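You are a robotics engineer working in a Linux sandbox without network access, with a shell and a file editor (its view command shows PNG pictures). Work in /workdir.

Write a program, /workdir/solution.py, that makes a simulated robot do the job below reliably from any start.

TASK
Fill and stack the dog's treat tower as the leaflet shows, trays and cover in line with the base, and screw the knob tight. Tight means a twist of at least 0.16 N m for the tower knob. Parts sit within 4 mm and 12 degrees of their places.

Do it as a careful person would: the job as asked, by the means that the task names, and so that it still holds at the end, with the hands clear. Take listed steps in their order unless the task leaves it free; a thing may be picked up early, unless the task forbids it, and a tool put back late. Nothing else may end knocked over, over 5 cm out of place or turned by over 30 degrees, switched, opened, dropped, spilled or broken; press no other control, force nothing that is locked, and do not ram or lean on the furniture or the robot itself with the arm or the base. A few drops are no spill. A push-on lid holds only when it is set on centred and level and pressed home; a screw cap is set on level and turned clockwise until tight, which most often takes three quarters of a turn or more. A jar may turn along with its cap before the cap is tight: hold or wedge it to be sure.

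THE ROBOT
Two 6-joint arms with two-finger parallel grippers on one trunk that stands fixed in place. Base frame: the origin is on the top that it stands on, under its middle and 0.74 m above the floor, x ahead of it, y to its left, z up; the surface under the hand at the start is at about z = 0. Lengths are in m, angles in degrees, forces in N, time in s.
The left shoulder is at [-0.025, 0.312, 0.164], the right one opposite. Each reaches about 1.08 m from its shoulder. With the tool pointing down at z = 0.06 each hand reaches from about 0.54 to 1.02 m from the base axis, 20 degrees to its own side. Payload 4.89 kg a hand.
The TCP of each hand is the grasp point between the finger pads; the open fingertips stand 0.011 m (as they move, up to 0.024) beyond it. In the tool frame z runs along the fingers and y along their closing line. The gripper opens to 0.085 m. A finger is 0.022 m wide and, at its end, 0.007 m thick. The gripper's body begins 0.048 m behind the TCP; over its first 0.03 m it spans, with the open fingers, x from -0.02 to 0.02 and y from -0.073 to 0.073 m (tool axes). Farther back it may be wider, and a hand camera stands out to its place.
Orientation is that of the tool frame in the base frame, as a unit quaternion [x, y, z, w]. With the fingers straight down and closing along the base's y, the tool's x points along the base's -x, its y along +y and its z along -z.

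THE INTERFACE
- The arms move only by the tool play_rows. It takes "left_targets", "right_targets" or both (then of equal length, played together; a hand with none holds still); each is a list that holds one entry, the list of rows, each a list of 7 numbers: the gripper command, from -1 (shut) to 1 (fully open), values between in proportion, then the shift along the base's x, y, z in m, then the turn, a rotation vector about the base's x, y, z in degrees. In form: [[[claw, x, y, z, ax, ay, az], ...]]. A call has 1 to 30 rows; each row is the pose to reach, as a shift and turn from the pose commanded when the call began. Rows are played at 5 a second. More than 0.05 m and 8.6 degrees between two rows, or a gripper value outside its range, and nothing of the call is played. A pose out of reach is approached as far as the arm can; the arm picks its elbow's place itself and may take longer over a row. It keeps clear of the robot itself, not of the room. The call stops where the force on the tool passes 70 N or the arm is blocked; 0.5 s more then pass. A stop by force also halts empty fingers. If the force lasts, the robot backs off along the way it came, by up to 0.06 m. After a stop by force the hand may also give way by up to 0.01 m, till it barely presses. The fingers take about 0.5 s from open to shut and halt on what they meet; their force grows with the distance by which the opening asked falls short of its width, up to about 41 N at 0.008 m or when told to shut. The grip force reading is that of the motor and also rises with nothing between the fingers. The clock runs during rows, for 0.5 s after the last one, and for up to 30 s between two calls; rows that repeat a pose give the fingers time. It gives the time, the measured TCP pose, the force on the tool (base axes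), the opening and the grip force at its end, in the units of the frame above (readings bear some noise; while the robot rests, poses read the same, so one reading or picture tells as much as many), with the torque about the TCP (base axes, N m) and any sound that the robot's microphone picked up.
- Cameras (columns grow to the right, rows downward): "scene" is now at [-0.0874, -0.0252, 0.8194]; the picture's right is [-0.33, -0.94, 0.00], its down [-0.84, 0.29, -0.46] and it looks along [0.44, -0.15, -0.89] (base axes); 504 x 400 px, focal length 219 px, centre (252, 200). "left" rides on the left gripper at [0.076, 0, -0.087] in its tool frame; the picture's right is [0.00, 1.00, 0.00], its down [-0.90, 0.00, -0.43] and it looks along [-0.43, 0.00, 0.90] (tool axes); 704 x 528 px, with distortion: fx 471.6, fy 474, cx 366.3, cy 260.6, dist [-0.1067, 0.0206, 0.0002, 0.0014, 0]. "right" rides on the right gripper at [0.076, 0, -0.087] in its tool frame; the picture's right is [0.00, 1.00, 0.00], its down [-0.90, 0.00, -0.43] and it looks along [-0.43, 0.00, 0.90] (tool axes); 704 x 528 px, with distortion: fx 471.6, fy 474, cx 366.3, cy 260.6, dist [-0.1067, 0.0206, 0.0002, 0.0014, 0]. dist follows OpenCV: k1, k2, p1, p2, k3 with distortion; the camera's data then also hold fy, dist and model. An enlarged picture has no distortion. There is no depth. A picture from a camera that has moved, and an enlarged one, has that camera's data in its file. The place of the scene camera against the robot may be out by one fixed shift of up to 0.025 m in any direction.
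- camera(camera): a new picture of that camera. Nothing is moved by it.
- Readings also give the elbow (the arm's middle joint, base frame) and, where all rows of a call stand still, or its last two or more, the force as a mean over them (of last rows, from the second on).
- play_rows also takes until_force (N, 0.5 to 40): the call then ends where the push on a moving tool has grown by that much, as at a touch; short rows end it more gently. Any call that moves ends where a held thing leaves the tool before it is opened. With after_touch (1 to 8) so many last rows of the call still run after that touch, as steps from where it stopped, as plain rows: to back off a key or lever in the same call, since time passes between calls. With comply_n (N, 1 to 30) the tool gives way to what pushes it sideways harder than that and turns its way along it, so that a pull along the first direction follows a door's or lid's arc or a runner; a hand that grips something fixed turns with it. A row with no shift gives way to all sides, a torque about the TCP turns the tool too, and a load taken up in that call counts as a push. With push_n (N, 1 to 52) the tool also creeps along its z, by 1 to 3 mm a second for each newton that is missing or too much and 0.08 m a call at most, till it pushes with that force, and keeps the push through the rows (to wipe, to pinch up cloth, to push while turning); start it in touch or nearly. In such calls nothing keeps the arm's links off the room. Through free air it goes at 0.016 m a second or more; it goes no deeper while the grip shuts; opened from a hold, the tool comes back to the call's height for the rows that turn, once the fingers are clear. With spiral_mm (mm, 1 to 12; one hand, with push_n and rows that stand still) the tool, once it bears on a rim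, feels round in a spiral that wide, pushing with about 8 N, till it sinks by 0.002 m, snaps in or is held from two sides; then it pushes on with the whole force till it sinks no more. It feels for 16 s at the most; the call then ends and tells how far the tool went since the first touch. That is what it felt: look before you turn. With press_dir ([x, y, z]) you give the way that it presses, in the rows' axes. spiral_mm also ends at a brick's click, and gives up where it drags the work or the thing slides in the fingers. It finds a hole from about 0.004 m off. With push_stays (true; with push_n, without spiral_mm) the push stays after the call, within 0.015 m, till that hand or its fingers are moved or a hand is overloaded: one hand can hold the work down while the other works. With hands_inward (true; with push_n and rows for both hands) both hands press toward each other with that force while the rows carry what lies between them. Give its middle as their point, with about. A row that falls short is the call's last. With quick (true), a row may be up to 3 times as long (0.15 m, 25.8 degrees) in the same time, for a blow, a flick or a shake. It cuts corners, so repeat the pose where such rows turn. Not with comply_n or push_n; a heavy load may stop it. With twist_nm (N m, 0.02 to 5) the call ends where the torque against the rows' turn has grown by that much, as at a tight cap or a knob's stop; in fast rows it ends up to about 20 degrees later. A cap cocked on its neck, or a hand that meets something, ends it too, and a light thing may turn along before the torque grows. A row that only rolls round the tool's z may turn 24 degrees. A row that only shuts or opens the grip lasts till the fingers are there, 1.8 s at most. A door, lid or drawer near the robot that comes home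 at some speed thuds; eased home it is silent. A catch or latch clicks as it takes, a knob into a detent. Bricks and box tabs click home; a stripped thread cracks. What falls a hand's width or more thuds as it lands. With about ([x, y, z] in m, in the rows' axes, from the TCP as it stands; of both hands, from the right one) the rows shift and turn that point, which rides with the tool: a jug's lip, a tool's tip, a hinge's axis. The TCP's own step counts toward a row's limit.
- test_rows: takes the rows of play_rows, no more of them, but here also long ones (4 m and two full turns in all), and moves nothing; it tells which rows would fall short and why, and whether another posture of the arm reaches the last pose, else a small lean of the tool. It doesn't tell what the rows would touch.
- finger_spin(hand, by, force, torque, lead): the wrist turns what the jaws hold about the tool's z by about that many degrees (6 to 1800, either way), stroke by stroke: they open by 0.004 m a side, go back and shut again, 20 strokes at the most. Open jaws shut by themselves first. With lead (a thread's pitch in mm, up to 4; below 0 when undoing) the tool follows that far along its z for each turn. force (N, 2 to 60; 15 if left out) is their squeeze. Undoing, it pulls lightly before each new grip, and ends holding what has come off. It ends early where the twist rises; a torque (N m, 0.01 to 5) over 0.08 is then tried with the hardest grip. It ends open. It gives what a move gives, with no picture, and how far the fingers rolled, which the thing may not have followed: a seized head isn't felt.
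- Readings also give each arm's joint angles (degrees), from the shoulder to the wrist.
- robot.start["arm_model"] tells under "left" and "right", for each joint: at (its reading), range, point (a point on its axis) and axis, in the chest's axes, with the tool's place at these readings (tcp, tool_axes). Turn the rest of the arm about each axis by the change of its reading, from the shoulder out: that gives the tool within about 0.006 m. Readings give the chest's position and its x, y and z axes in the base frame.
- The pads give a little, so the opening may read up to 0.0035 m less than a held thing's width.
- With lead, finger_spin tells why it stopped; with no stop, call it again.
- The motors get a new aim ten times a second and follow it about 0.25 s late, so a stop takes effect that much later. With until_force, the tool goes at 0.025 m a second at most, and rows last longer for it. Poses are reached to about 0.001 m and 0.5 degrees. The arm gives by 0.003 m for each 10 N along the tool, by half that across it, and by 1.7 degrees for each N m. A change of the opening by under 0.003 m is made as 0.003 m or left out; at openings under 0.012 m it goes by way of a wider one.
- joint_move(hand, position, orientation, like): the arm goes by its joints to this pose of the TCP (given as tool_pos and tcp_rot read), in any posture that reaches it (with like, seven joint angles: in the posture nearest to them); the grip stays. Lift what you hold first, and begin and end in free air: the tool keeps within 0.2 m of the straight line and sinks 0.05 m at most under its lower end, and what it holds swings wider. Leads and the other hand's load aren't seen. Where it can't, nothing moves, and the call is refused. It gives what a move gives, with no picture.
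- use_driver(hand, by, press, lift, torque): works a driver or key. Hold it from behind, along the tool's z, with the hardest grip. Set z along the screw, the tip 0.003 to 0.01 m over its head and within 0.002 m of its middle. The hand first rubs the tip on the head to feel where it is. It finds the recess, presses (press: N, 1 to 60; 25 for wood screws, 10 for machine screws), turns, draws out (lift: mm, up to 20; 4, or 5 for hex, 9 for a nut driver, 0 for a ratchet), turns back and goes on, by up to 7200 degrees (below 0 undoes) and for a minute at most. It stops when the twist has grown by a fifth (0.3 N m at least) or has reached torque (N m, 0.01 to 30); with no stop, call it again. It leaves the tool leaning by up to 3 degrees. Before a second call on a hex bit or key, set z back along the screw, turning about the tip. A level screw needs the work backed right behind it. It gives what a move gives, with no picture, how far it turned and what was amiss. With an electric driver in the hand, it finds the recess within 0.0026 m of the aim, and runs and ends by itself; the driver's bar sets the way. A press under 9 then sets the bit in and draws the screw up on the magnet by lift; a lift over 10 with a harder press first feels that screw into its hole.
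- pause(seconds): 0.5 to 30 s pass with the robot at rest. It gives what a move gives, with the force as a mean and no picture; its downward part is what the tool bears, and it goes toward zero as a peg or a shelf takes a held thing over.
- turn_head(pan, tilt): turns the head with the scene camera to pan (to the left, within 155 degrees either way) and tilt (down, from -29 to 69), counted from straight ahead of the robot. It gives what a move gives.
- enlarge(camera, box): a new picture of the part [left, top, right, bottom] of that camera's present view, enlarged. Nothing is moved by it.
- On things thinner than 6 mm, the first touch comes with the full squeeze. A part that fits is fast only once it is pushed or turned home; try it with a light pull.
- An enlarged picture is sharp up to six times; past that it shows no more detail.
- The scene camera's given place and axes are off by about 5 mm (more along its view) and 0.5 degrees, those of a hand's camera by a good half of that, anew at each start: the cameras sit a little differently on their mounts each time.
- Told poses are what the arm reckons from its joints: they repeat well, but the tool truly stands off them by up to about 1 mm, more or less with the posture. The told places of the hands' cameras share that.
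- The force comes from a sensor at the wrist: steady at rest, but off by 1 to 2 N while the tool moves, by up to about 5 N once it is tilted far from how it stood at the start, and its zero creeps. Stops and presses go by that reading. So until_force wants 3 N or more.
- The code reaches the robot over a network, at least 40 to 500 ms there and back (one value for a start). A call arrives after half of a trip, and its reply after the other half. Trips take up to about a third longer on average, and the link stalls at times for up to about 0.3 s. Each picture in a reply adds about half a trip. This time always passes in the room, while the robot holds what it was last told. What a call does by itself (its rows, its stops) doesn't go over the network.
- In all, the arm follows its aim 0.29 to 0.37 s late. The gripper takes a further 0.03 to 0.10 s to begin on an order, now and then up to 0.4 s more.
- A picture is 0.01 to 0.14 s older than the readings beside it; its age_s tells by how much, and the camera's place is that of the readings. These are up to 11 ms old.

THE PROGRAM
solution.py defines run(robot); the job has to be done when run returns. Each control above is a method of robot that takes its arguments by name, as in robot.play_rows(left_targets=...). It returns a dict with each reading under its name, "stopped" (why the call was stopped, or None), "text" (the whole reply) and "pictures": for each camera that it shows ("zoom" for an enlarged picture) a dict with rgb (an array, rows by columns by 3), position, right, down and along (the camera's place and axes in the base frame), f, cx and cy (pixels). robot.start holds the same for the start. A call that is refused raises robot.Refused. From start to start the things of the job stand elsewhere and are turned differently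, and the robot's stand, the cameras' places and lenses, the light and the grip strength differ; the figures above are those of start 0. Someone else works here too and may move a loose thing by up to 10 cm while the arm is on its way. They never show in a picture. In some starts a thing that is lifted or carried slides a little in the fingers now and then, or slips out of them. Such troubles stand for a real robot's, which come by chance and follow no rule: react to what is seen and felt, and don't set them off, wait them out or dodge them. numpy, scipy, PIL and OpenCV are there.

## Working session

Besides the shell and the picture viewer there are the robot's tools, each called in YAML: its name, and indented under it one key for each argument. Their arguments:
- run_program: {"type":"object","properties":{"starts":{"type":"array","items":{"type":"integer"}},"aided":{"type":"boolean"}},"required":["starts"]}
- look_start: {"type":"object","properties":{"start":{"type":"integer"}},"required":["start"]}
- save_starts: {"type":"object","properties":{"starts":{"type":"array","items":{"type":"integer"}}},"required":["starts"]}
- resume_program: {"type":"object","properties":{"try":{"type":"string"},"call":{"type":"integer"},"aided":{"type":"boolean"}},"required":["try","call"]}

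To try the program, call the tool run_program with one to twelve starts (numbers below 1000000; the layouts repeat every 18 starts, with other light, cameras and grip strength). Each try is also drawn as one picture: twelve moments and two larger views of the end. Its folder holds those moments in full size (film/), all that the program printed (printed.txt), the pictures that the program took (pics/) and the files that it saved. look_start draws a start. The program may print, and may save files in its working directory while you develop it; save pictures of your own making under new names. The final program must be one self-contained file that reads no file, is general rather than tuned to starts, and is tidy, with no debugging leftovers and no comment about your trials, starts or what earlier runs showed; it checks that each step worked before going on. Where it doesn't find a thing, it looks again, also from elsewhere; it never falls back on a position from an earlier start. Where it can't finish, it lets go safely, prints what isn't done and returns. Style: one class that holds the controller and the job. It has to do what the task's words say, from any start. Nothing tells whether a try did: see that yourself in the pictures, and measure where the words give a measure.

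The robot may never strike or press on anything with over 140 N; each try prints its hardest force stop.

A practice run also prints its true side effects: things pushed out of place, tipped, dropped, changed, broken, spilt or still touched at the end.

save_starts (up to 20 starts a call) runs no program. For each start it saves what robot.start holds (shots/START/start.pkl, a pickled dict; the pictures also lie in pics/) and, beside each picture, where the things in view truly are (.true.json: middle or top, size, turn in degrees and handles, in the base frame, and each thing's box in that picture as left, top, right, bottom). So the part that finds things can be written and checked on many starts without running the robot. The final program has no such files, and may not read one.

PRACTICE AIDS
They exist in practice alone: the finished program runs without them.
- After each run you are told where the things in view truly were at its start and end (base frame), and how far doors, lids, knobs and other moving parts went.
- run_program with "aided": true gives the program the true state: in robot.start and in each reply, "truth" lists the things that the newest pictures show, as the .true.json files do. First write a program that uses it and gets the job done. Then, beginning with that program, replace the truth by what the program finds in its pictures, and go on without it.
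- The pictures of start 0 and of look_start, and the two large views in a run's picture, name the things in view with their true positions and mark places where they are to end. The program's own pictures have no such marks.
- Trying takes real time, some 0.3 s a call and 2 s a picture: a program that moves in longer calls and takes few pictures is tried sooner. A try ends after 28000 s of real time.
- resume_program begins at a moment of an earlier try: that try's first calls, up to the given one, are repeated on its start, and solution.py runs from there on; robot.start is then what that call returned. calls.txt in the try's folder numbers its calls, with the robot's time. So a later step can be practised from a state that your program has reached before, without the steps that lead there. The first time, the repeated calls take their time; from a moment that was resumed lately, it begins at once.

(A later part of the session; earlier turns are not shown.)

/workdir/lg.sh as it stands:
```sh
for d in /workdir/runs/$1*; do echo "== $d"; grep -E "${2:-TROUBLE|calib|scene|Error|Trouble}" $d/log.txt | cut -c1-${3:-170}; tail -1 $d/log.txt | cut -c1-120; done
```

```bash
cd /workdir; ./lg.sh 039 "STOOD|DONE|TROUBLE|round|plan .*(upright|upturned)" 150
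```

```text
== /workdir/runs/039_start135
78 140s c59 TROUBLE0 no plan
120 271s c85 DONE [([0.296, 0.036, 0.036], 98.0, 0)]
136 311s c86 STOOD [([0.377, -0.23, 0.029], 86.0, 90)]
164 376s c126 round upright tray 0.94 True 0 True [ 377.3 -229.1    0.8] 0.07 | err [0.3 0.9 0.8] 0.1
164 376s c127 plan blue upright tray ('left', 0.0, 0.0, 0.02, 0.016, 0.0) [ 365.  -225.     6.5]
178 427s c128 TROUBLE the blue tray didn't lie flat on the table 52.50 [ 397.7 -225.2   90. ]
209 498s c171 round upturned tray 0.77 True 1 False [ 390.3 -225.6    0.2] 0.69 | err [ 0.1  0.4 -0.3] 0.3
209 498s c172 plan blue upturned tray ('right', 0.054, 40.0, 0.02, 0.016, 0.0) [ 365. -305.  102.]
224 561s c173 TROUBLE the blue tray didn't lie flat on the table 75.50 [ 365.5 -256.1  147.4]
254 626s c214 round tray 0.78 False 1 False [ 365.6 -271.6   -1.2] 1.63 | err [-0.1  0.4 -1.7] -0.2
264 661s c216 TROUBLE the right hand didn't get there (stopped in row 6 (right hand): the held thing left the tool; the commanded pose is now the meas
294 731s c264 round tray 0.92 False 1 False [ 355.3 -223.8    0.5] 0.49 | err [0.2 1.2 0. ] 0.7
314 795s c267 DONE [([0.296, 0.037, 0.059], 98.0, 0)]
314 795s c267 TROUBLE0 no plan
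362 924s c320 DONE [([0.296, 0.036, 0.082], 98.0, 0)]
362 924s c320 DONE [([0.296, 0.036, 0.082], 98.0, 0)]
== /workdir/runs/039_start136
93 232s c60 STOOD [([0.408, 0.073, 0.029], -95.0, 90)]
121 302s c96 round upright tray 0.93 True 0 True [408.3  73.1   0.2] 0.37 | err [0.1 0.  0.2] 0.2
121 302s c97 plan blue upright tray ('left', 0.0, 0.0, 0.02, 0.016, 0.0) [395.   75.    6.5]
135 350s c98 TROUBLE the blue tray didn't lie flat on the table 52.80 [427.7  75.4  90.2]
166 424s c134 round upturned tray 0.88 True 1 False [421.6  75.3   0.5] 0.06 | err [-0.4  0.3 -0. ] -0.5
166 424s c135 plan blue upturned tray ('left', 0.054, 48.0, 0.02, 0.016, 0.0) [395. 155. 102.]
180 476s c136 TROUBLE the blue tray didn't lie flat on the table 75.70 [395.  106.3 145.3]
211 553s c174 round tray 0.91 False 1 False [389.  137.4   1. ] 0.16 | err [-0.   0.4  0.5] -0.3
232 618s c176 DONE [([0.219, -0.095, 0.036], 14.0, 0)]
248 658s c177 STOOD [([0.125, 0.123, 0.029], 3.0, 90)]
276 731s c224 round upright tray 0.92 True 0 True [125.4 123.3   0.3] 0.43 | err [0.5 0.1 0.3] -0.2
276 731s c225 plan yellow upright tray ('left', 0.0, -8.0, 0.02, 0.016, 0.0) [125.  135.    6.5]
289 779s c226 TROUBLE the yellow tray didn't lie flat on the table 52.40 [126.6 102.5  89.4]
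319 854s c273 round upturned tray 0.91 True 1 False [126.5 103.4  -0.1] 0.12 | err [-0.4  0.3 -0.6] 0.0
319 854s c274 plan yellow upturned tray ('right', 0.054, 40.0, 0.02, 0.016, 0.0) [ 45. 135. 102.]
333 921s c275 TROUBLE the yellow tray didn't lie flat on the table 75.70 [ 93.6 134.9 144.6]
362 993s c321 round tray 0.92 False 1 False [ 59.  138.8   0.7] 0.13 | err [-0.9  0.8  0.2] -0.1
382 1060s c323 DONE [([0.218, -0.096, 0.059], 14.0, 0)]
400 1117s c325 STOOD [([0.125, 0.122, 0.029], -6.0, 90)]
428 1185s c367 round upright tray 0.91 True 0 True [124.4 122.4  -0. ] 0.19 | err [-0.7  0.5 -0. ] 0.3
428 1185s c368 plan purple upright tray ('right', 0.0, -8.0, 0.02, 0.016, 0.0) [125.  135.    6.5]
442 1240s c369 TROUBLE the purple tray didn't lie flat on the table 52.80 [127.3 101.9  90. ]
472 1308s c410 round upturned tray 0.91 True 0 True [120.8 107.4   0.4] 0.05 | err [-1.2  0.4 -0.1] 0.2
472 1308s c411 plan purple upturned tray ('right', 0.054, 40.0, 0.02, 0.016, 0.0) [ 45. 135. 102.]
485 1365s c412 TROUBLE the purple tray didn't lie flat on the table 75.70 [ 93.9 134.7 145.5]
515 1431s c448 round tray 0.93 False 1 False [ 65.9 132.2   0.1] 0.14 | err [-1.1  0.2 -0.4] -0.2
534 1490s c450 DONE [([0.219, -0.095, 0.082], 14.0, 0)]
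534 1490s c450 DONE [([0.219, -0.095, 0.082], 14.0, 0)]
== /workdir/runs/039_start137
69 107s c56 TROUBLE0 no plan
112 223s c82 DONE [([0.184, 0.102, 0.036], 180.0, 0)]
127 254s c83 STOOD [([0.185, -0.153, 0.029], -175.0, 90)]
155 308s c123 round upright tray 0.87 True 0 True [ 186.2 -153.8    0.1] 1.19 | err [ 1.3 -0.2  0.1] -0.6
155 308s c124 plan purple upright tray ('left', 0.0, 0.0, 0.02, 0.016, 0.0) [ 185.  -135.     6.5]
169 353s c125 TROUBLE the purple tray didn't lie flat on the table 52.90 [ 185.  -167.4   88. ]
200 412s c168 round upturned tray 0.86 True 0 True [ 184.  -157.1    0.6] 0.09 | err [ 1.  -0.1  0.1] -0.6
200 412s c169 plan purple upturned tray ('left', 0.054, 40.0, 0.02, 0.016, 0.0) [ 105. -140.  102.]
214 464s c169 TROUBLE the purple tray didn't lie flat on the table 75.60 [ 153.8 -139.9  147.6]
244 521s c208 round tray 0.87 False 1 False [ 122.1 -137.4    0.1] 0.35 | err [ 1.1  0.7 -0.4] -0.0
263 568s c210 DONE [([0.185, 0.103, 0.059], 180.0, 0)]
280 610s c212 STOOD [([0.374, 0.224, 0.012], -73.0, 0)]
308 671s c263 round tray 0.84 False 1 False [374.2 223.8   0.4] 0.37 | err [ 0.2 -0.2 -0.1] -0.1
327 733s c266 DONE [([0.185, 0.104, 0.082], 1.0, 0)]
327 733s c266 DONE [([0.185, 0.104, 0.082], 1.0, 0)]
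== /workdir/runs/039_start138
93 198s c59 STOOD [([0.18, -0.115, 0.029], -172.0, 90)]
120 253s c95 round upright tray 0.87 True 0 True [ 181.4 -119.8    0.5] 5.11 | err [ 0.9 -2.2  0.4] 0.2
120 253s c96 plan purple upright tray ('left', 0.0, 0.0, 0.02, 0.016, 0.0) [ 180.  -135.     6.5]
135 303s c97 TROUBLE the purple tray didn't lie flat on the table 52.80 [ 180.  -168.4   89.9]
166 364s c134 round tray 0.82 False 1 False [ 180.6 -159.8    0. ] 0.30 | err [-0.4  0.1 -0.5] -0.5
188 416s c136 DONE [([0.245, 0.156, 0.036], -128.0, 0)]
205 459s c137 STOOD [([0.433, 0.194, 0.029], 85.0, 90)]
233 518s c179 round upright tray 0.83 True 0 True [432.1 193.5  -1.5] 1.18 | err [-0.3 -0.7 -1.5] -0.6
233 518s c179 plan teal upright tray ('left', 0.0, 0.0, 0.02, 0.016, 0.0) [450.  165.    6.5]
247 565s c181 TROUBLE the teal tray didn't lie flat on the table 52.80 [482.9 164.5  90.8]
278 626s c224 round upturned tray 0.81 True 0 True [491.6 160.4   5.8] 12.03 | err [-0.8 -1.5  0.1] 0.2
278 626s c224 plan teal upturned tray ('left', 0.054, 48.0, 0.02, 0.016, 0.0) [450. 245. 102.]
292 679s c225 TROUBLE the teal tray didn't lie flat on the table 75.60 [449.5 197.2 146.9]
323 747s c273 round tray 0.75 False 1 False [448.9 213.7  -1.1] 1.41 | err [-0.8 -1.3 -1.6] -0.1
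342 802s c275 DONE [([0.246, 0.157, 0.059], -128.0, 0)]
348 814s c277 TROUBLE0 the blue tray is not where it was seen
378 880s c326 round tray 0.75 False 1 False [ 399.4 -160.7   -0.5] 1.71 | err [ 0.1 -0.7 -1. ] 0.3
397 938s c329 DONE [([0.247, 0.156, 0.082], -127.0, 0)]
397 938s c329 DONE [([0.247, 0.156, 0.082], -127.0, 0)]
```

resume_program:
  try: "038_start131"
  call: 499
  aided: true

```text
start 131: the program ran to its end; ended at 1412 s after 76 calls; force stops 0; side effects: tower purple is still touched; picture: runs/040_start131/film.png
truly, at the start (base frame, m): tower base middle [0.258, 0.083, 0.077], turned -91.0 degrees; blue swing tray middle [0.309, -0.239, 0.012], turned -95.0 degrees; beige bone treat middle [0.577, -0.191, 0.008], turned 97.0 degrees; beige bone treat middle [0.456, -0.2, 0.008], turned 44.0 degrees; yellow swing tray middle [0.029, 0.23, 0.012], turned -22.0 degrees; red bone treat middle [0.529, -0.298, 0.008], turned -84.0 degrees; red bone treat middle [0.435, -0.273, 0.008], turned 4.0 degrees; purple swing tray middle [0.216, -0.164, 0.012], turned -90.0 degrees; green bone treat middle [0.049, -0.103, 0.008], turned -164.0 degrees; green bone treat middle [0.144, -0.049, 0.008], turned 99.0 degrees; teal swing tray middle [0.3, 0.424, 0.012], turned -99.0 degrees; brown bone treat middle [0.425, -0.338, 0.008], turned 51.0 degrees; brown bone treat middle [0.418, 0.127, 0.008], turned -58.0 degrees; orange tower cover middle [0.507, 0.437, 0.006], turned 148.0 degrees; thick washer middle [0.327, 0.267, 0.005], turned 69.0 degrees; tower knob middle [0.139, 0.085, 0.014], turned -101.0 degrees
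truly, at the end (base frame, m): tower base middle [0.258, 0.083, 0.077], turned -91.0 degrees; blue swing tray middle [0.258, 0.083, 0.036], turned -91.0 degrees; yellow swing tray middle [0.258, 0.082, 0.059], turned -91.0 degrees; red bone treat middle [0.256, 0.024, 0.059], turned 88.0 degrees; red bone treat middle [0.259, 0.147, 0.069], turned 90.0 degrees; purple swing tray middle [0.227, -0.152, 0.056], turned -1.0 degrees; green bone treat middle [0.049, -0.103, 0.008], turned -164.0 degrees; green bone treat middle [0.145, -0.048, 0.008], turned 99.0 degrees; teal swing tray middle [0.3, 0.424, 0.012], turned -99.0 degrees; brown bone treat middle [0.425, -0.338, 0.008], turned 51.0 degrees; brown bone treat middle [0.418, 0.127, 0.008], turned -58.0 degrees; orange tower cover middle [0.507, 0.437, 0.006], turned 148.0 degrees; thick washer middle [0.327, 0.267, 0.005], turned 69.0 degrees; tower knob middle [0.139, 0.085, 0.014], turned -101.0 degrees
```

```bash
cd /workdir
cp -r src src_040; cp harness.py solution.py
```

```text
(no output)
```

run_program:
  starts: [1031,1032,1033,1034,1035,1036,1037,1038,1039,1040]
  aided: true

```text
start 1031: the program ran to its end; ended at 1845 s after 779 calls; force stops 0; side effects: none; picture: runs/041_start1031/film.png
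truly, at the start (base frame, m): tower base middle [0.258, 0.083, 0.077], turned -91.0 degrees; blue swing tray middle [0.309, -0.239, 0.012], turned -95.0 degrees; beige bone treat middle [0.577, -0.191, 0.008], turned 97.0 degrees; beige bone treat middle [0.456, -0.2, 0.008], turned 44.0 degrees; yellow swing tray middle [0.029, 0.23, 0.012], turned -22.0 degrees; red bone treat middle [0.529, -0.298, 0.008], turned -84.0 degrees; red bone treat middle [0.435, -0.273, 0.008], turned 4.0 degrees; purple swing tray middle [0.216, -0.164, 0.012], turned -90.0 degrees; green bone treat middle [0.049, -0.103, 0.008], turned -164.0 degrees; green bone treat middle [0.144, -0.049, 0.008], turned 99.0 degrees; teal swing tray middle [0.3, 0.424, 0.012], turned -99.0 degrees; brown bone treat middle [0.425, -0.338, 0.008], turned 51.0 degrees; brown bone treat middle [0.418, 0.127, 0.008], turned -58.0 degrees; orange tower cover middle [0.507, 0.437, 0.006], turned 148.0 degrees; thick washer middle [0.327, 0.267, 0.005], turned 69.0 degrees; tower knob middle [0.139, 0.085, 0.014], turned -101.0 degrees
truly, at the end (base frame, m): tower base middle [0.258, 0.083, 0.077], turned -92.0 degrees; blue swing tray middle [0.257, 0.083, 0.036], turned -92.0 degrees; yellow swing tray middle [0.258, 0.083, 0.059], turned -92.0 degrees; purple swing tray middle [0.258, 0.083, 0.082], turned -92.0 degrees; teal swing tray middle [0.258, 0.083, 0.105], turned -92.0 degrees; orange tower cover middle [0.258, 0.083, 0.122], turned -92.0 degrees; thick washer middle [0.258, 0.083, 0.133], turned 68.0 degrees; tower knob middle [0.258, 0.083, 0.153], turned 78.0 degrees
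The tower is filled and stacked, and its knob is tight.

start 1032: the program ran to its end; ended at 1409 s after 579 calls; force stops 0; side effects: none; picture: runs/041_start1032/film.png
truly, at the start (base frame, m): tower base middle [0.209, 0.004, 0.077], turned 11.0 degrees; blue swing tray middle [0.434, -0.263, 0.012], turned -69.0 degrees; beige bone treat middle [0.454, -0.466, 0.008], turned 163.0 degrees; beige bone treat middle [0.12, -0.249, 0.008], turned 96.0 degrees; yellow swing tray middle [0.18, 0.265, 0.012], turned -92.0 degrees; red bone treat middle [0.171, -0.134, 0.008], turned 141.0 degrees; purple swing tray middle [0.294, -0.289, 0.012], turned -99.0 degrees; green bone treat middle [0.644, -0.369, 0.008], turned -3.0 degrees; green bone treat middle [0.175, -0.231, 0.008], turned -85.0 degrees; teal swing tray middle [0.358, 0.22, 0.012], turned -73.0 degrees; brown bone treat middle [0.465, -0.08, 0.008], turned -35.0 degrees; brown bone treat middle [0.271, -0.135, 0.008], turned -89.0 degrees; orange tower cover middle [0.568, 0.198, 0.006], turned 17.0 degrees; thick washer middle [0.387, 0.027, 0.005], turned 103.0 degrees; tower knob middle [0.451, 0.023, 0.014], turned -76.0 degrees; leaflet middle [0.679, -0.092, 0.133], turned -91.0 degrees
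truly, at the end (base frame, m): tower base middle [0.184, 0.075, 0.077], turned 10.0 degrees; blue swing tray middle [0.184, 0.075, 0.036], turned -169.0 degrees; yellow swing tray middle [0.184, 0.075, 0.059], turned -170.0 degrees; red bone treat middle [0.128, 0.066, 0.059], turned -170.0 degrees; purple swing tray middle [0.184, 0.076, 0.082], turned 11.0 degrees; green bone treat middle [0.127, 0.066, 0.082], turned 11.0 degrees; teal swing tray middle [0.184, 0.075, 0.105], turned 11.0 degrees; brown bone treat middle [0.125, 0.066, 0.105], turned -172.0 degrees; orange tower cover middle [0.184, 0.076, 0.122], turned 10.0 degrees; thick washer middle [0.184, 0.076, 0.133], turned 100.0 degrees; tower knob middle [0.184, 0.075, 0.153], turned 159.0 degrees
The tower is filled and stacked, and its knob is tight.

start 1033: the program ran to its end; ended at 629 s after 319 calls; force stops 0; side effects: none; picture: runs/041_start1033/film.png
truly, at the start (base frame, m): tower base middle [0.333, 0.122, 0.077], turned -92.0 degrees; blue swing tray middle [0.371, -0.152, 0.012], turned -82.0 degrees; beige bone treat middle [0.222, 0.065, 0.008], turned -90.0 degrees; beige bone treat middle [0.161, -0.039, 0.008], turned -121.0 degrees; yellow swing tray middle [0.183, 0.301, 0.012], turned 68.0 degrees; red bone treat middle [0.286, -0.222, 0.008], turned -121.0 degrees; red bone treat middle [0.572, -0.09, 0.008], turned 85.0 degrees; purple swing tray middle [0.486, -0.308, 0.012], turned -3.0 degrees; green bone treat middle [0.459, -0.166, 0.008], turned 21.0 degrees; green bone treat middle [0.468, -0.225, 0.008], turned -140.0 degrees; teal swing tray middle [0.339, 0.38, 0.012], turned -85.0 degrees; brown bone treat middle [0.266, -0.108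, 0.008], turned 24.0 degrees; brown bone treat middle [0.492, 0.056, 0.008], turned -36.0 degrees; orange tower cover middle [0.566, 0.47, 0.006], turned -172.0 degrees; thick washer middle [0.465, 0.242, 0.005], turned -180.0 degrees; tower knob middle [0.522, 0.135, 0.014], turned -68.0 degrees
truly, at the end (base frame, m): tower base middle [0.386, 0.09, 0.077], turned -84.0 degrees; blue swing tray middle [0.371, -0.152, 0.012], turned -82.0 degrees; beige bone treat middle [0.222, 0.065, 0.008], turned -90.0 degrees; beige bone treat middle [0.161, -0.039, 0.008], turned -121.0 degrees; yellow swing tray middle [0.183, 0.301, 0.012], turned 68.0 degrees; red bone treat middle [0.286, -0.222, 0.008], turned -121.0 degrees; red bone treat middle [0.572, -0.09, 0.008], turned 85.0 degrees; purple swing tray middle [0.486, -0.308, 0.012], turned -3.0 degrees; green bone treat middle [0.459, -0.166, 0.008], turned 21.0 degrees; green bone treat middle [0.468, -0.225, 0.008], turned -140.0 degrees; teal swing tray middle [0.339, 0.38, 0.012], turned -85.0 degrees; brown bone treat middle [0.266, -0.108, 0.008], turned 24.0 degrees; brown bone treat middle [0.492, 0.056, 0.008], turned -36.0 degrees; orange tower cover middle [0.566, 0.47, 0.006], turned -172.0 degrees; thick washer middle [0.465, 0.242, 0.005], turned -180.0 degrees; tower knob middle [0.522, 0.135, 0.014], turned -68.0 degrees
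Stopped because no hand can take the blue tray to its place.
Not done: blue tray, beige treat, beige treat, yellow tray, red treat, red treat, purple tray, green treat, green treat, teal tray, brown treat, brown treat, orange cover, white washer, red knob

start 1034: the program ran to its end; ended at 1881 s after 766 calls; force stops 0; side effects: none; picture: runs/041_start1034/film.png
truly, at the start (base frame, m): tower base middle [0.312, -0.121, 0.077], turned -85.0 degrees; blue swing tray middle [0.341, -0.432, 0.012], turned -77.0 degrees; beige bone treat middle [0.456, -0.489, 0.008], turned -178.0 degrees; beige bone treat middle [0.49, -0.07, 0.008], turned 94.0 degrees; yellow swing tray middle [0.104, 0.164, 0.012], turned -72.0 degrees; red bone treat middle [0.559, -0.634, 0.008], turned 45.0 degrees; red bone treat middle [0.347, -0.287, 0.008], turned -168.0 degrees; purple swing tray middle [0.184, -0.533, 0.012], turned 74.0 degrees; green bone treat middle [0.606, -0.507, 0.008], turned -180.0 degrees; green bone treat middle [0.464, -0.427, 0.008], turned -175.0 degrees; teal swing tray middle [0.279, 0.13, 0.012], turned -79.0 degrees; brown bone treat middle [0.455, -0.546, 0.008], turned -41.0 degrees; brown bone treat middle [0.208, -0.321, 0.008], turned 109.0 degrees; orange tower cover middle [0.453, 0.253, 0.006], turned -145.0 degrees; thick washer middle [0.431, -0.076, 0.005], turned 173.0 degrees; tower knob middle [0.453, -0.142, 0.014], turned -69.0 degrees
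truly, at the end (base frame, m): tower base middle [0.312, -0.121, 0.077], turned -85.0 degrees; blue swing tray middle [0.313, -0.121, 0.036], turned -85.0 degrees; yellow swing tray middle [0.312, -0.121, 0.059], turned -84.0 degrees; purple swing tray middle [0.313, -0.121, 0.082], turned 96.0 degrees; teal swing tray middle [0.313, -0.121, 0.105], turned -85.0 degrees; brown bone treat middle [0.313, -0.06, 0.109], turned 95.0 degrees; brown bone treat middle [0.208, -0.327, 0.008], turned 110.0 degrees; orange tower cover middle [0.453, 0.253, 0.006], turned -145.0 degrees; thick washer middle [0.431, -0.076, 0.005], turned 173.0 degrees; tower knob middle [0.453, -0.142, 0.014], turned -69.0 degrees
Stopped because the brown treat didn't go into its pocket.
Not done: brown treat, brown treat, orange cover, white washer, red knob

start 1035: the program ran to its end; ended at 1540 s after 697 calls; force stops 0; side effects: none; picture: runs/041_start1035/film.png
truly, at the start (base frame, m): tower base middle [0.296, 0.036, 0.077], turned -82.0 degrees; blue swing tray middle [0.353, -0.215, 0.012], turned 98.0 degrees; beige bone treat middle [0.447, -0.407, 0.008], turned -153.0 degrees; beige bone treat middle [0.135, -0.123, 0.008], turned 91.0 degrees; yellow swing tray middle [0.12, 0.021, 0.012], turned 88.0 degrees; red bone treat middle [0.256, -0.42, 0.008], turned -102.0 degrees; purple swing tray middle [0.262, -0.239, 0.012], turned -90.0 degrees; green bone treat middle [0.44, -0.342, 0.008], turned 131.0 degrees; green bone treat middle [0.445, 0.182, 0.008], turned 1.0 degrees; teal swing tray middle [0.283, 0.26, 0.012], turned 4.0 degrees; brown bone treat middle [0.606, -0.17, 0.008], turned -11.0 degrees; brown bone treat middle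 [0.515, -0.181, 0.008], turned 150.0 degrees; orange tower cover middle [0.439, 0.334, 0.006], turned -87.0 degrees; thick washer middle [0.14, 0.332, 0.005], turned -2.0 degrees; tower knob middle [0.429, -0.029, 0.014], turned -107.0 degrees; leaflet middle [0.637, 0.138, 0.133], turned -100.0 degrees
truly, at the end (base frame, m): tower base middle [0.296, 0.036, 0.077], turned -82.0 degrees; blue swing tray middle [0.297, 0.036, 0.036], turned 98.0 degrees; yellow swing tray middle [0.296, 0.036, 0.059], turned 98.0 degrees; purple swing tray middle [0.297, 0.037, 0.082], turned -83.0 degrees; green bone treat middle [0.297, 0.097, 0.086], turned -82.0 degrees; green bone treat middle [0.446, 0.179, 0.008], turned -1.0 degrees; teal swing tray middle [0.283, 0.26, 0.012], turned 4.0 degrees; brown bone treat middle [0.606, -0.17, 0.008], turned -11.0 degrees; brown bone treat middle [0.515, -0.181, 0.008], turned 150.0 degrees; orange tower cover middle [0.439, 0.334, 0.006], turned -87.0 degrees; thick washer middle [0.14, 0.332, 0.005], turned -2.0 degrees; tower knob middle [0.429, -0.029, 0.014], turned -107.0 degrees; leaflet middle [0.637, 0.138, 0.133], turned -100.0 degrees
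Stopped because the green treat didn't go into its pocket.
Not done: green treat, green treat, teal tray, brown treat, brown treat, orange cover, white washer, red knob

start 1036: the program ran to its end; ended at 1457 s after 639 calls; force stops 0; side effects: none; picture: runs/041_start1036/film.png
truly, at the start (base frame, m): tower base middle [0.219, -0.095, 0.077], turned -166.0 degrees; blue swing tray middle [0.438, -0.332, 0.012], turned -98.0 degrees; beige bone treat middle [0.344, -0.593, 0.008], turned 49.0 degrees; beige bone treat middle [0.522, -0.078, 0.008], turned 178.0 degrees; yellow swing tray middle [0.124, 0.172, 0.012], turned -90.0 degrees; red bone treat middle [0.453, -0.154, 0.008], turned -66.0 degrees; red bone treat middle [0.468, -0.538, 0.008], turned -65.0 degrees; green bone treat middle [0.585, -0.566, 0.008], turned 32.0 degrees; green bone treat middle [0.525, -0.206, 0.008], turned -66.0 degrees; teal swing tray middle [0.292, 0.119, 0.012], turned -83.0 degrees; brown bone treat middle [0.309, -0.253, 0.008], turned 37.0 degrees; brown bone treat middle [0.525, -0.433, 0.008], turned 178.0 degrees; orange tower cover middle [0.484, 0.217, 0.006], turned -40.0 degrees; thick washer middle [0.438, -0.07, 0.005], turned -179.0 degrees; tower knob middle [0.237, -0.257, 0.014], turned -52.0 degrees; leaflet middle [0.673, -0.175, 0.133], turned -92.0 degrees
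truly, at the end (base frame, m): tower base middle [0.218, -0.094, 0.077], turned -166.0 degrees; blue swing tray middle [0.218, -0.095, 0.036], turned -166.0 degrees; yellow swing tray middle [0.219, -0.094, 0.059], turned -166.0 degrees; purple swing tray middle [0.218, -0.095, 0.082], turned -165.0 degrees; teal swing tray middle [0.219, -0.094, 0.105], turned 14.0 degrees; orange tower cover middle [0.219, -0.095, 0.122], turned 15.0 degrees; thick washer middle [0.219, -0.095, 0.133], turned -179.0 degrees; tower knob middle [0.218, -0.094, 0.153], turned -31.0 degrees
The tower is filled and stacked, and its knob is tight.

start 1037: the program ran to its end; ended at 1356 s after 511 calls; force stops 0; side effects: none; picture: runs/041_start1037/film.png
truly, at the start (base frame, m): tower base middle [0.185, 0.103, 0.077], turned -180.0 degrees; blue swing tray middle [0.382, -0.204, 0.012], turned -85.0 degrees; beige bone treat middle [0.65, -0.225, 0.008], turned -117.0 degrees; beige bone treat middle [0.441, 0.249, 0.008], turned 70.0 degrees; yellow swing tray middle [0.19, 0.298, 0.012], turned -166.0 degrees; red bone treat middle [0.472, -0.198, 0.008], turned -166.0 degrees; red bone treat middle [0.411, -0.383, 0.008], turned 19.0 degrees; purple swing tray middle [0.268, -0.254, 0.012], turned -89.0 degrees; green bone treat middle [0.115, -0.26, 0.008], turned 159.0 degrees; green bone treat middle [0.491, -0.063, 0.008], turned 83.0 degrees; teal swing tray middle [0.356, 0.333, 0.012], turned -87.0 degrees; brown bone treat middle [0.663, -0.311, 0.008], turned 120.0 degrees; brown bone treat middle [0.236, -0.051, 0.008], turned -131.0 degrees; orange tower cover middle [0.511, 0.42, 0.006], turned -155.0 degrees; thick washer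 middle [0.3, -0.007, 0.005], turned 168.0 degrees; tower knob middle [0.419, -0.049, 0.014], turned -139.0 degrees
truly, at the end (base frame, m): tower base middle [0.184, 0.104, 0.077], turned -180.0 degrees; blue swing tray middle [0.184, 0.103, 0.036], turned 180.0 degrees; yellow swing tray middle [0.184, 0.104, 0.059], turned -179.0 degrees; purple swing tray middle [0.184, 0.103, 0.082], turned 0.0 degrees; teal swing tray middle [0.184, 0.103, 0.105], turned 180.0 degrees; orange tower cover middle [0.184, 0.103, 0.122], turned -180.0 degrees; thick washer middle [0.183, 0.103, 0.133], turned 168.0 degrees; tower knob middle [0.184, 0.104, 0.153], turned -135.0 degrees
The tower is filled and stacked, and its knob is tight.

start 1038: the program ran to its end; ended at 1739 s after 706 calls; force stops 0; side effects: none; picture: runs/041_start1038/film.png
truly, at the start (base frame, m): tower base middle [0.246, 0.156, 0.077], turned -128.0 degrees; blue swing tray middle [0.399, -0.16, 0.012], turned -90.0 degrees; beige bone treat middle [0.599, -0.267, 0.008], turned 98.0 degrees; beige bone treat middle [0.263, -0.022, 0.008], turned 96.0 degrees; yellow swing tray middle [0.201, 0.461, 0.012], turned 103.0 degrees; red bone treat middle [0.495, -0.265, 0.008], turned -57.0 degrees; red bone treat middle [0.35, -0.318, 0.008], turned 7.0 degrees; purple swing tray middle [0.199, -0.211, 0.012], turned 36.0 degrees; green bone treat middle [0.506, -0.013, 0.008], turned 65.0 degrees; green bone treat middle [0.421, 0.011, 0.008], turned 3.0 degrees; teal swing tray middle [0.335, 0.45, 0.012], turned -104.0 degrees; brown bone treat middle [0.563, -0.113, 0.008], turned 69.0 degrees; brown bone treat middle [0.542, -0.192, 0.008], turned 34.0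 degrees; orange tower cover middle [0.494, 0.413, 0.006], turned -91.0 degrees; thick washer middle [0.491, 0.144, 0.005], turned -6.0 degrees; tower knob middle [0.323, -0.067, 0.014], turned 163.0 degrees
truly, at the end (base frame, m): tower base middle [0.246, 0.157, 0.077], turned -128.0 degrees; blue swing tray middle [0.245, 0.157, 0.036], turned -128.0 degrees; yellow swing tray middle [0.245, 0.157, 0.059], turned 52.0 degrees; purple swing tray middle [0.245, 0.157, 0.082], turned 52.0 degrees; teal swing tray middle [0.246, 0.157, 0.105], turned -129.0 degrees; orange tower cover middle [0.246, 0.157, 0.122], turned -128.0 degrees; thick washer middle [0.246, 0.156, 0.133], turned 3.0 degrees; tower knob middle [0.246, 0.157, 0.153], turned 143.0 degrees
The tower is filled and stacked, and its knob is tight.

start 1039: the program ran to its end; ended at 1590 s after 594 calls; force stops 0; side effects: none; picture: runs/041_start1039/film.png
truly, at the start (base frame, m): tower base middle [0.316, -0.051, 0.077], turned -97.0 degrees; blue swing tray middle [0.36, -0.34, 0.012], turned -93.0 degrees; beige bone treat middle [0.47, -0.214, 0.008], turned 68.0 degrees; beige bone treat middle [0.443, -0.12, 0.008], turned 24.0 degrees; yellow swing tray middle [0.145, 0.197, 0.012], turned -162.0 degrees; red bone treat middle [0.456, -0.047, 0.008], turned -31.0 degrees; red bone treat middle [0.415, -0.49, 0.008], turned -115.0 degrees; purple swing tray middle [0.116, -0.185, 0.012], turned 117.0 degrees; green bone treat middle [0.46, -0.317, 0.008], turned 96.0 degrees; green bone treat middle [0.53, -0.344, 0.008], turned -177.0 degrees; teal swing tray middle [0.326, 0.337, 0.012], turned 94.0 degrees; brown bone treat middle [0.481,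 -0.43, 0.008], turned -147.0 degrees; brown bone treat middle [0.62, -0.399, 0.008], turned 115.0 degrees; orange tower cover middle [0.455, 0.204, 0.006], turned 76.0 degrees; thick washer middle [0.487, 0.027, 0.005], turned -153.0 degrees; tower knob middle [0.259, -0.249, 0.014], turned 26.0 degrees
truly, at the end (base frame, m): tower base middle [0.289, -0.096, 0.077], turned -98.0 degrees; blue swing tray middle [0.289, -0.096, 0.036], turned -98.0 degrees; yellow swing tray middle [0.29, -0.096, 0.059], turned -98.0 degrees; purple swing tray middle [0.29, -0.096, 0.082], turned 82.0 degrees; teal swing tray middle [0.29, -0.096, 0.105], turned 82.0 degrees; orange tower cover middle [0.29, -0.096, 0.122], turned 82.0 degrees; thick washer middle [0.29, -0.096, 0.133], turned -63.0 degrees; tower knob middle [0.289, -0.096, 0.153], turned -163.0 degrees
The tower is filled and stacked, and its knob is tight.

start 1040: the program ran to its end; ended at 1254 s after 536 calls; force stops 0; side effects: none; picture: runs/041_start1040/film.png
truly, at the start (base frame, m): tower base middle [0.267, -0.051, 0.077], turned -1.0 degrees; blue swing tray middle [0.35, -0.311, 0.012], turned -86.0 degrees; beige bone treat middle [0.456, -0.38, 0.008], turned 158.0 degrees; beige bone treat middle [0.32, 0.055, 0.008], turned 10.0 degrees; yellow swing tray middle [0.135, 0.18, 0.012], turned 131.0 degrees; red bone treat middle [0.468, -0.245, 0.008], turned -98.0 degrees; red bone treat middle [0.469, -0.504, 0.008], turned 167.0 degrees; purple swing tray middle [0.139, -0.254, 0.012], turned 125.0 degrees; green bone treat middle [0.492, -0.322, 0.008], turned 86.0 degrees; teal swing tray middle [0.307, 0.243, 0.012], turned -76.0 degrees; brown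 bone treat middle [0.412, -0.164, 0.008], turned 152.0 degrees; brown bone treat middle [0.476, -0.115, 0.008], turned -99.0 degrees; orange tower cover middle [0.599, 0.25, 0.006], turned -56.0 degrees; thick washer middle [0.489, 0.013, 0.005], turned -65.0 degrees; tower knob middle [0.439, 0.095, 0.014], turned 140.0 degrees; leaflet middle [0.678, -0.113, 0.133], turned -86.0 degrees
truly, at the end (base frame, m): tower base middle [0.267, -0.051, 0.077], turned -1.0 degrees; blue swing tray middle [0.267, -0.051, 0.036], turned 0.0 degrees; yellow swing tray middle [0.267, -0.051, 0.059], turned 179.0 degrees; red bone treat middle [0.468, -0.244, 0.008], turned -98.0 degrees; red bone treat middle [0.208, -0.051, 0.074], turned 90.0 degrees; purple swing tray middle [0.139, -0.254, 0.012], turned 125.0 degrees; green bone treat middle [0.28, -0.479, 0.008], turned 96.0 degrees; green bone treat middle [0.492, -0.322, 0.008], turned 86.0 degrees; teal swing tray middle [0.307, 0.243, 0.012], turned -76.0 degrees; brown bone treat middle [0.412, -0.164, 0.008], turned 152.0 degrees; brown bone treat middle [0.476, -0.115, 0.008], turned -99.0 degrees; orange tower cover middle [0.599, 0.25, 0.006], turned -56.0 degrees; thick washer middle [0.489, 0.013, 0.005], turned -65.0 degrees; tower knob middle [0.439, 0.095, 0.014], turned 140.0 degrees; leaflet middle [0.678, -0.113, 0.133], turned -86.0 degrees
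Stopped because the red treat has turned in the fingers.
Not done: red treat, red treat, purple tray, green treat, green treat, teal tray, brown treat, brown treat, orange cover, white washer, red knob
```

```bash
cd /workdir; grep -v "  loose" runs/041_start1033/log.txt | cut -c1-170 | head -40; for s in 1034 1035 1040; do echo "=== $s"; grep -E "DROP|TROUBLE|round" runs/041_start$s/log.txt | tail -17 | cut -c1-260; done
```

```text
30 61s c22 TROUBLE the base is not where it was seen 85.10 [391.4  56.5 190.2]
31 61s c22 LOOK 0.009080263
70 138s c47 calib right 8 [1.7 2.9 4. ] [ 0.1 -0.3  0.1 -0.   0. ] 0.45
88 180s c52 calib left 8 [ 2.3  1.6 -5.8] [ 0.1  0.1 -0.2 -0.1 -0. ] 0.44
88 180s c52 scene [-11.8   7.5 -11.6]
108 190s c85 SNAP blue tray
114 235s c88 TROUBLE no hand can take the blue tray to its place 85.10 [365.  -50.2 269.4]
115 235s c88 LOOK 0.015015747
120 244s c89 base [-0.2 -0.2  0. ] -0.01 | err [-0.7  0.1 -0.5] -0.2
143 290s c116 TROUBLE no hand can take the blue tray to its place 85.10 [365.1 -50.3 270.3]
144 290s c116 LOOK 0.014819971
149 298s c117 base [-0.2 -0.1  0. ] 0.02 | err [-0.6 -0.1 -0.5] -0.2
172 343s c145 TROUBLE no hand can take the blue tray to its place 85.10 [365.  -46.6 269.4]
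173 343s c145 LOOK 0.014851866
178 352s c146 base [-0.  -0.4  0. ] -0.02 | err [-1.  -0.3 -0.5] -0.2
201 399s c175 TROUBLE no hand can take the blue tray to its place 85.10 [365.4 -46.6 270.3]
202 399s c175 LOOK 0.015042914
207 407s c175 base [-0.1 -0.2  0. ] 0.04 | err [-0.7  0.  -0.5] -0.2
230 455s c205 TROUBLE no hand can take the blue tray to its place 85.10 [364.4 -46.3 269.8]
231 455s c205 LOOK 0.01503502
236 463s c206 base [-0. -0.  0.] 0.01 | err [-0.5 -0.1 -0.5] -0.2
259 509s c234 TROUBLE no hand can take the blue tray to its place 85.10 [365.2 -46.6 269.9]
260 509s c234 LOOK 0.014876762
265 518s c236 base [0.2 0.  0. ] 0.04 | err [-0.5 -0.2 -0.5] -0.2
288 566s c266 TROUBLE no hand can take the blue tray to its place 85.10 [365.1 -50.6 270.5]
289 566s c266 LOOK 0.014932655
294 575s c267 base [0.4 0.  0. ] 0.00 | err [-0.5 -0.3 -0.5] -0.2
317 624s c298 TROUBLE no hand can take the blue tray to its place 85.10 [365.1 -50.4 270.1]
318 624s c298 LOOK 0.014908524
=== 1034
395 888s c197 DROP treat [ 309.  -110.1  177.2] rel base [-12.1  -3.4] h 0.116 [('brown bone treat', [0.313, -0.059, 0.109], 95.0, 90), ('brown bone treat', [0.208, -0.321, 0.008], 109.0, 0)]
395 888s c197 TROUBLE the right hand didn't get there (dropped) 0.00 [307.9 -96.  207.9]
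428 959s c252 round upright treat 0.72 True 0 True [316.  -61.2  96.5] 7.47 | err [ 2.  -1.1 -0.6] -0.7
447 1026s c255 TROUBLE the brown treat didn't go into its pocket 23.10 [306.2 -48.9 151.3]
483 1108s c305 round treat 0.86 False 1 False [ 207.3 -323.6    0.6] 1.58 | err [-0.7 -1.4  0.6] 0.7
499 1161s c307 TROUBLE the brown treat didn't go into its pocket 23.10 [306.2 -49.7 151.7]
535 1243s c357 round treat 0.88 False 1 False [ 206.8 -324.1    0.7] 1.65 | err [-0.2 -0.9  0.7] -0.1
551 1297s c360 TROUBLE the brown treat didn't go into its pocket 23.10 [306.  -47.  149.2]
587 1379s c410 round treat 0.86 False 1 False [ 206.9 -326.3    0.4] 1.20 | err [-1.1 -1.2  0.4] 0.4
603 1433s c413 TROUBLE the brown treat didn't go into its pocket 23.10 [306.4 -51.8 151.5]
639 1515s c463 round treat 0.86 False 1 True [ 206.6 -327.3    0.3] 1.40 | err [-0.5 -1.1  0.3] 0.1
657 1581s c465 TROUBLE the brown treat didn't go into its pocket 22.80 [307.4 -42.2 147.4]
692 1661s c522 round treat 0.78 False 1 True [ 208.4 -327.     0.8] 2.03 | err [ 1.3 -0.8  0.7] -0.3
692 1661s c522 round upright treat 0.68 True 0 True [ 265.4 -215.5   -3.4] 3.52 | err [ 58.6 109.8   0.6] -12.4
708 1722s c524 TROUBLE the brown treat didn't go into its pocket 22.80 [306.9 -42.2 147.1]
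743 1800s c579 round treat 0.76 False 1 True [ 208.4 -327.2    1.4] 2.06 | err [ 0.4 -0.9  1.4] -0.8
760 1865s c581 TROUBLE the brown treat didn't go into its pocket 23.10 [307.  -50.  150.9]
=== 1035
247 516s c165 round treat 0.89 False 1 False [186.3 -47.5   1.2] 1.09 | err [ 0.3 -1.3  1.2] 0.1
319 667s c175 DROP treat [294.6  40.1 177.2] rel base [-4.2 -2.5] h 0.093 [('green bone treat', [0.296, 0.096, 0.086], -82.0, 90), ('green bone treat', [0.445, 0.182, 0.008], 1.0, 0)]
319 667s c175 TROUBLE the right hand didn't get there (dropped) 0.00 [292.4  53.8 207.9]
352 730s c226 round upright treat 0.74 True 0 True [299.8  97.   75.6] 5.18 | err [2.7 1.  1.6] -0.0
369 787s c230 TROUBLE the green treat didn't go into its pocket 22.80 [293.1  82.  128.8]
406 866s c281 round treat 0.91 False 1 True [446.3 182.    1.3] 1.06 | err [2.2 0.1 1.3] -0.1
422 914s c284 TROUBLE the green treat didn't go into its pocket 22.80 [289.6 106.2 129.6]
458 986s c328 round treat 0.91 False 1 True [446.4 182.2   1.3] 0.95 | err [1.3 0.3 1.3] 0.6
479 1048s c331 TROUBLE the green treat didn't go into its pocket 22.80 [287.3 107.7 128.2]
515 1117s c373 round treat 0.89 False 1 True [444.1 180.4   0.9] 0.49 | err [-0.9 -0.6  0.9] -0.2
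531 1162s c376 TROUBLE the green treat didn't go into its pocket 22.80 [291.   81.4 128.1]
567 1234s c419 round treat 0.89 False 1 True [444.6 180.3   0.5] 0.59 | err [-0.3 -0.7  0.5] 0.1
585 1284s c422 TROUBLE the green treat didn't go into its pocket 22.80 [288.8 103.4 127.7]
621 1356s c466 round treat 0.91 False 1 True [444.2 179.5   0.9] 0.81 | err [-0.7 -0.5  0.9] 0.4
639 1403s c468 TROUBLE the green treat didn't go into its pocket 22.80 [288.2 103.8 127.2]
675 1476s c515 round treat 0.89 False 1 True [445.8 178.7   0.8] 0.29 | err [-0.2 -1.2  0.8] 0.4
691 1525s c518 TROUBLE the green treat didn't go into its pocket 22.80 [290.7  84.6 128. ]
=== 1040
309 678s c221 round treat 0.87 False 0 True [ 411.1 -165.7    1.3] 1.16 | err [-1.  -1.5  1.3] 0.5
309 678s c221 round upright treat 0.65 True 0 True [ 597.6 -224.6   -1.2] 25.89 | err [125.3  21.7   1.6] 11.7
323 728s c225 TROUBLE the red treat has turned in the fingers 22.80 [191.5 -49.6 121.3]
359 807s c271 round treat 0.92 False 1 True [ 465.6 -245.6    0.6] 0.70 | err [-1.5 -0.5  0.6] 0.4
359 807s c271 round treat 0.88 False 0 True [ 411.  -165.6    1.3] 1.42 | err [-1.1 -1.4  1.3] 0.3
376 858s c274 TROUBLE the red treat has turned in the fingers 22.80 [215.  -50.4 113.1]
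412 934s c316 round treat 0.89 False 1 True [ 468.3 -239.5    0.7] 0.75 | err [-0.8 -0.5  0.7] 0.1
412 934s c316 round treat 0.88 False 0 True [ 411.1 -165.8    1.5] 1.37 | err [-1.  -1.6  1.5] 0.4
426 976s c318 TROUBLE the red treat has turned in the fingers 22.80 [191.2 -50.6 121.4]
464 1054s c357 round treat 0.91 False 0 True [ 474.9 -116.5    0.8] 1.79 | err [-1.3 -1.4  0.8] -0.1
464 1054s c357 round treat 0.89 False 0 True [ 411.  -165.5    1.2] 1.17 | err [-1.1 -1.3  1.2] 0.5
464 1054s c357 round treat 0.88 False 1 True [ 468.2 -240.2    0.8] 1.38 | err [-0.8 -1.   0.8] -0.2
464 1054s c357 round upright treat 0.66 True 0 True [ 583.6 -224.3    2.3] 13.77 | err [117.4  15.6   6. ] 12.5
480 1113s c360 TROUBLE the red treat has turned in the fingers 22.80 [194.1 -49.8 121.1]
517 1194s c401 round treat 0.91 False 1 True [ 468.  -236.8    0.5] 0.78 | err [-1.1  0.3  0.5] -0.2
517 1194s c401 round treat 0.86 False 0 True [ 411.1 -163.9    0.6] 1.63 | err [-1.   0.3  0.6] 0.0
530 1236s c403 TROUBLE the red treat has turned in the fingers 22.80 [193.7 -50.6 118.7]
```

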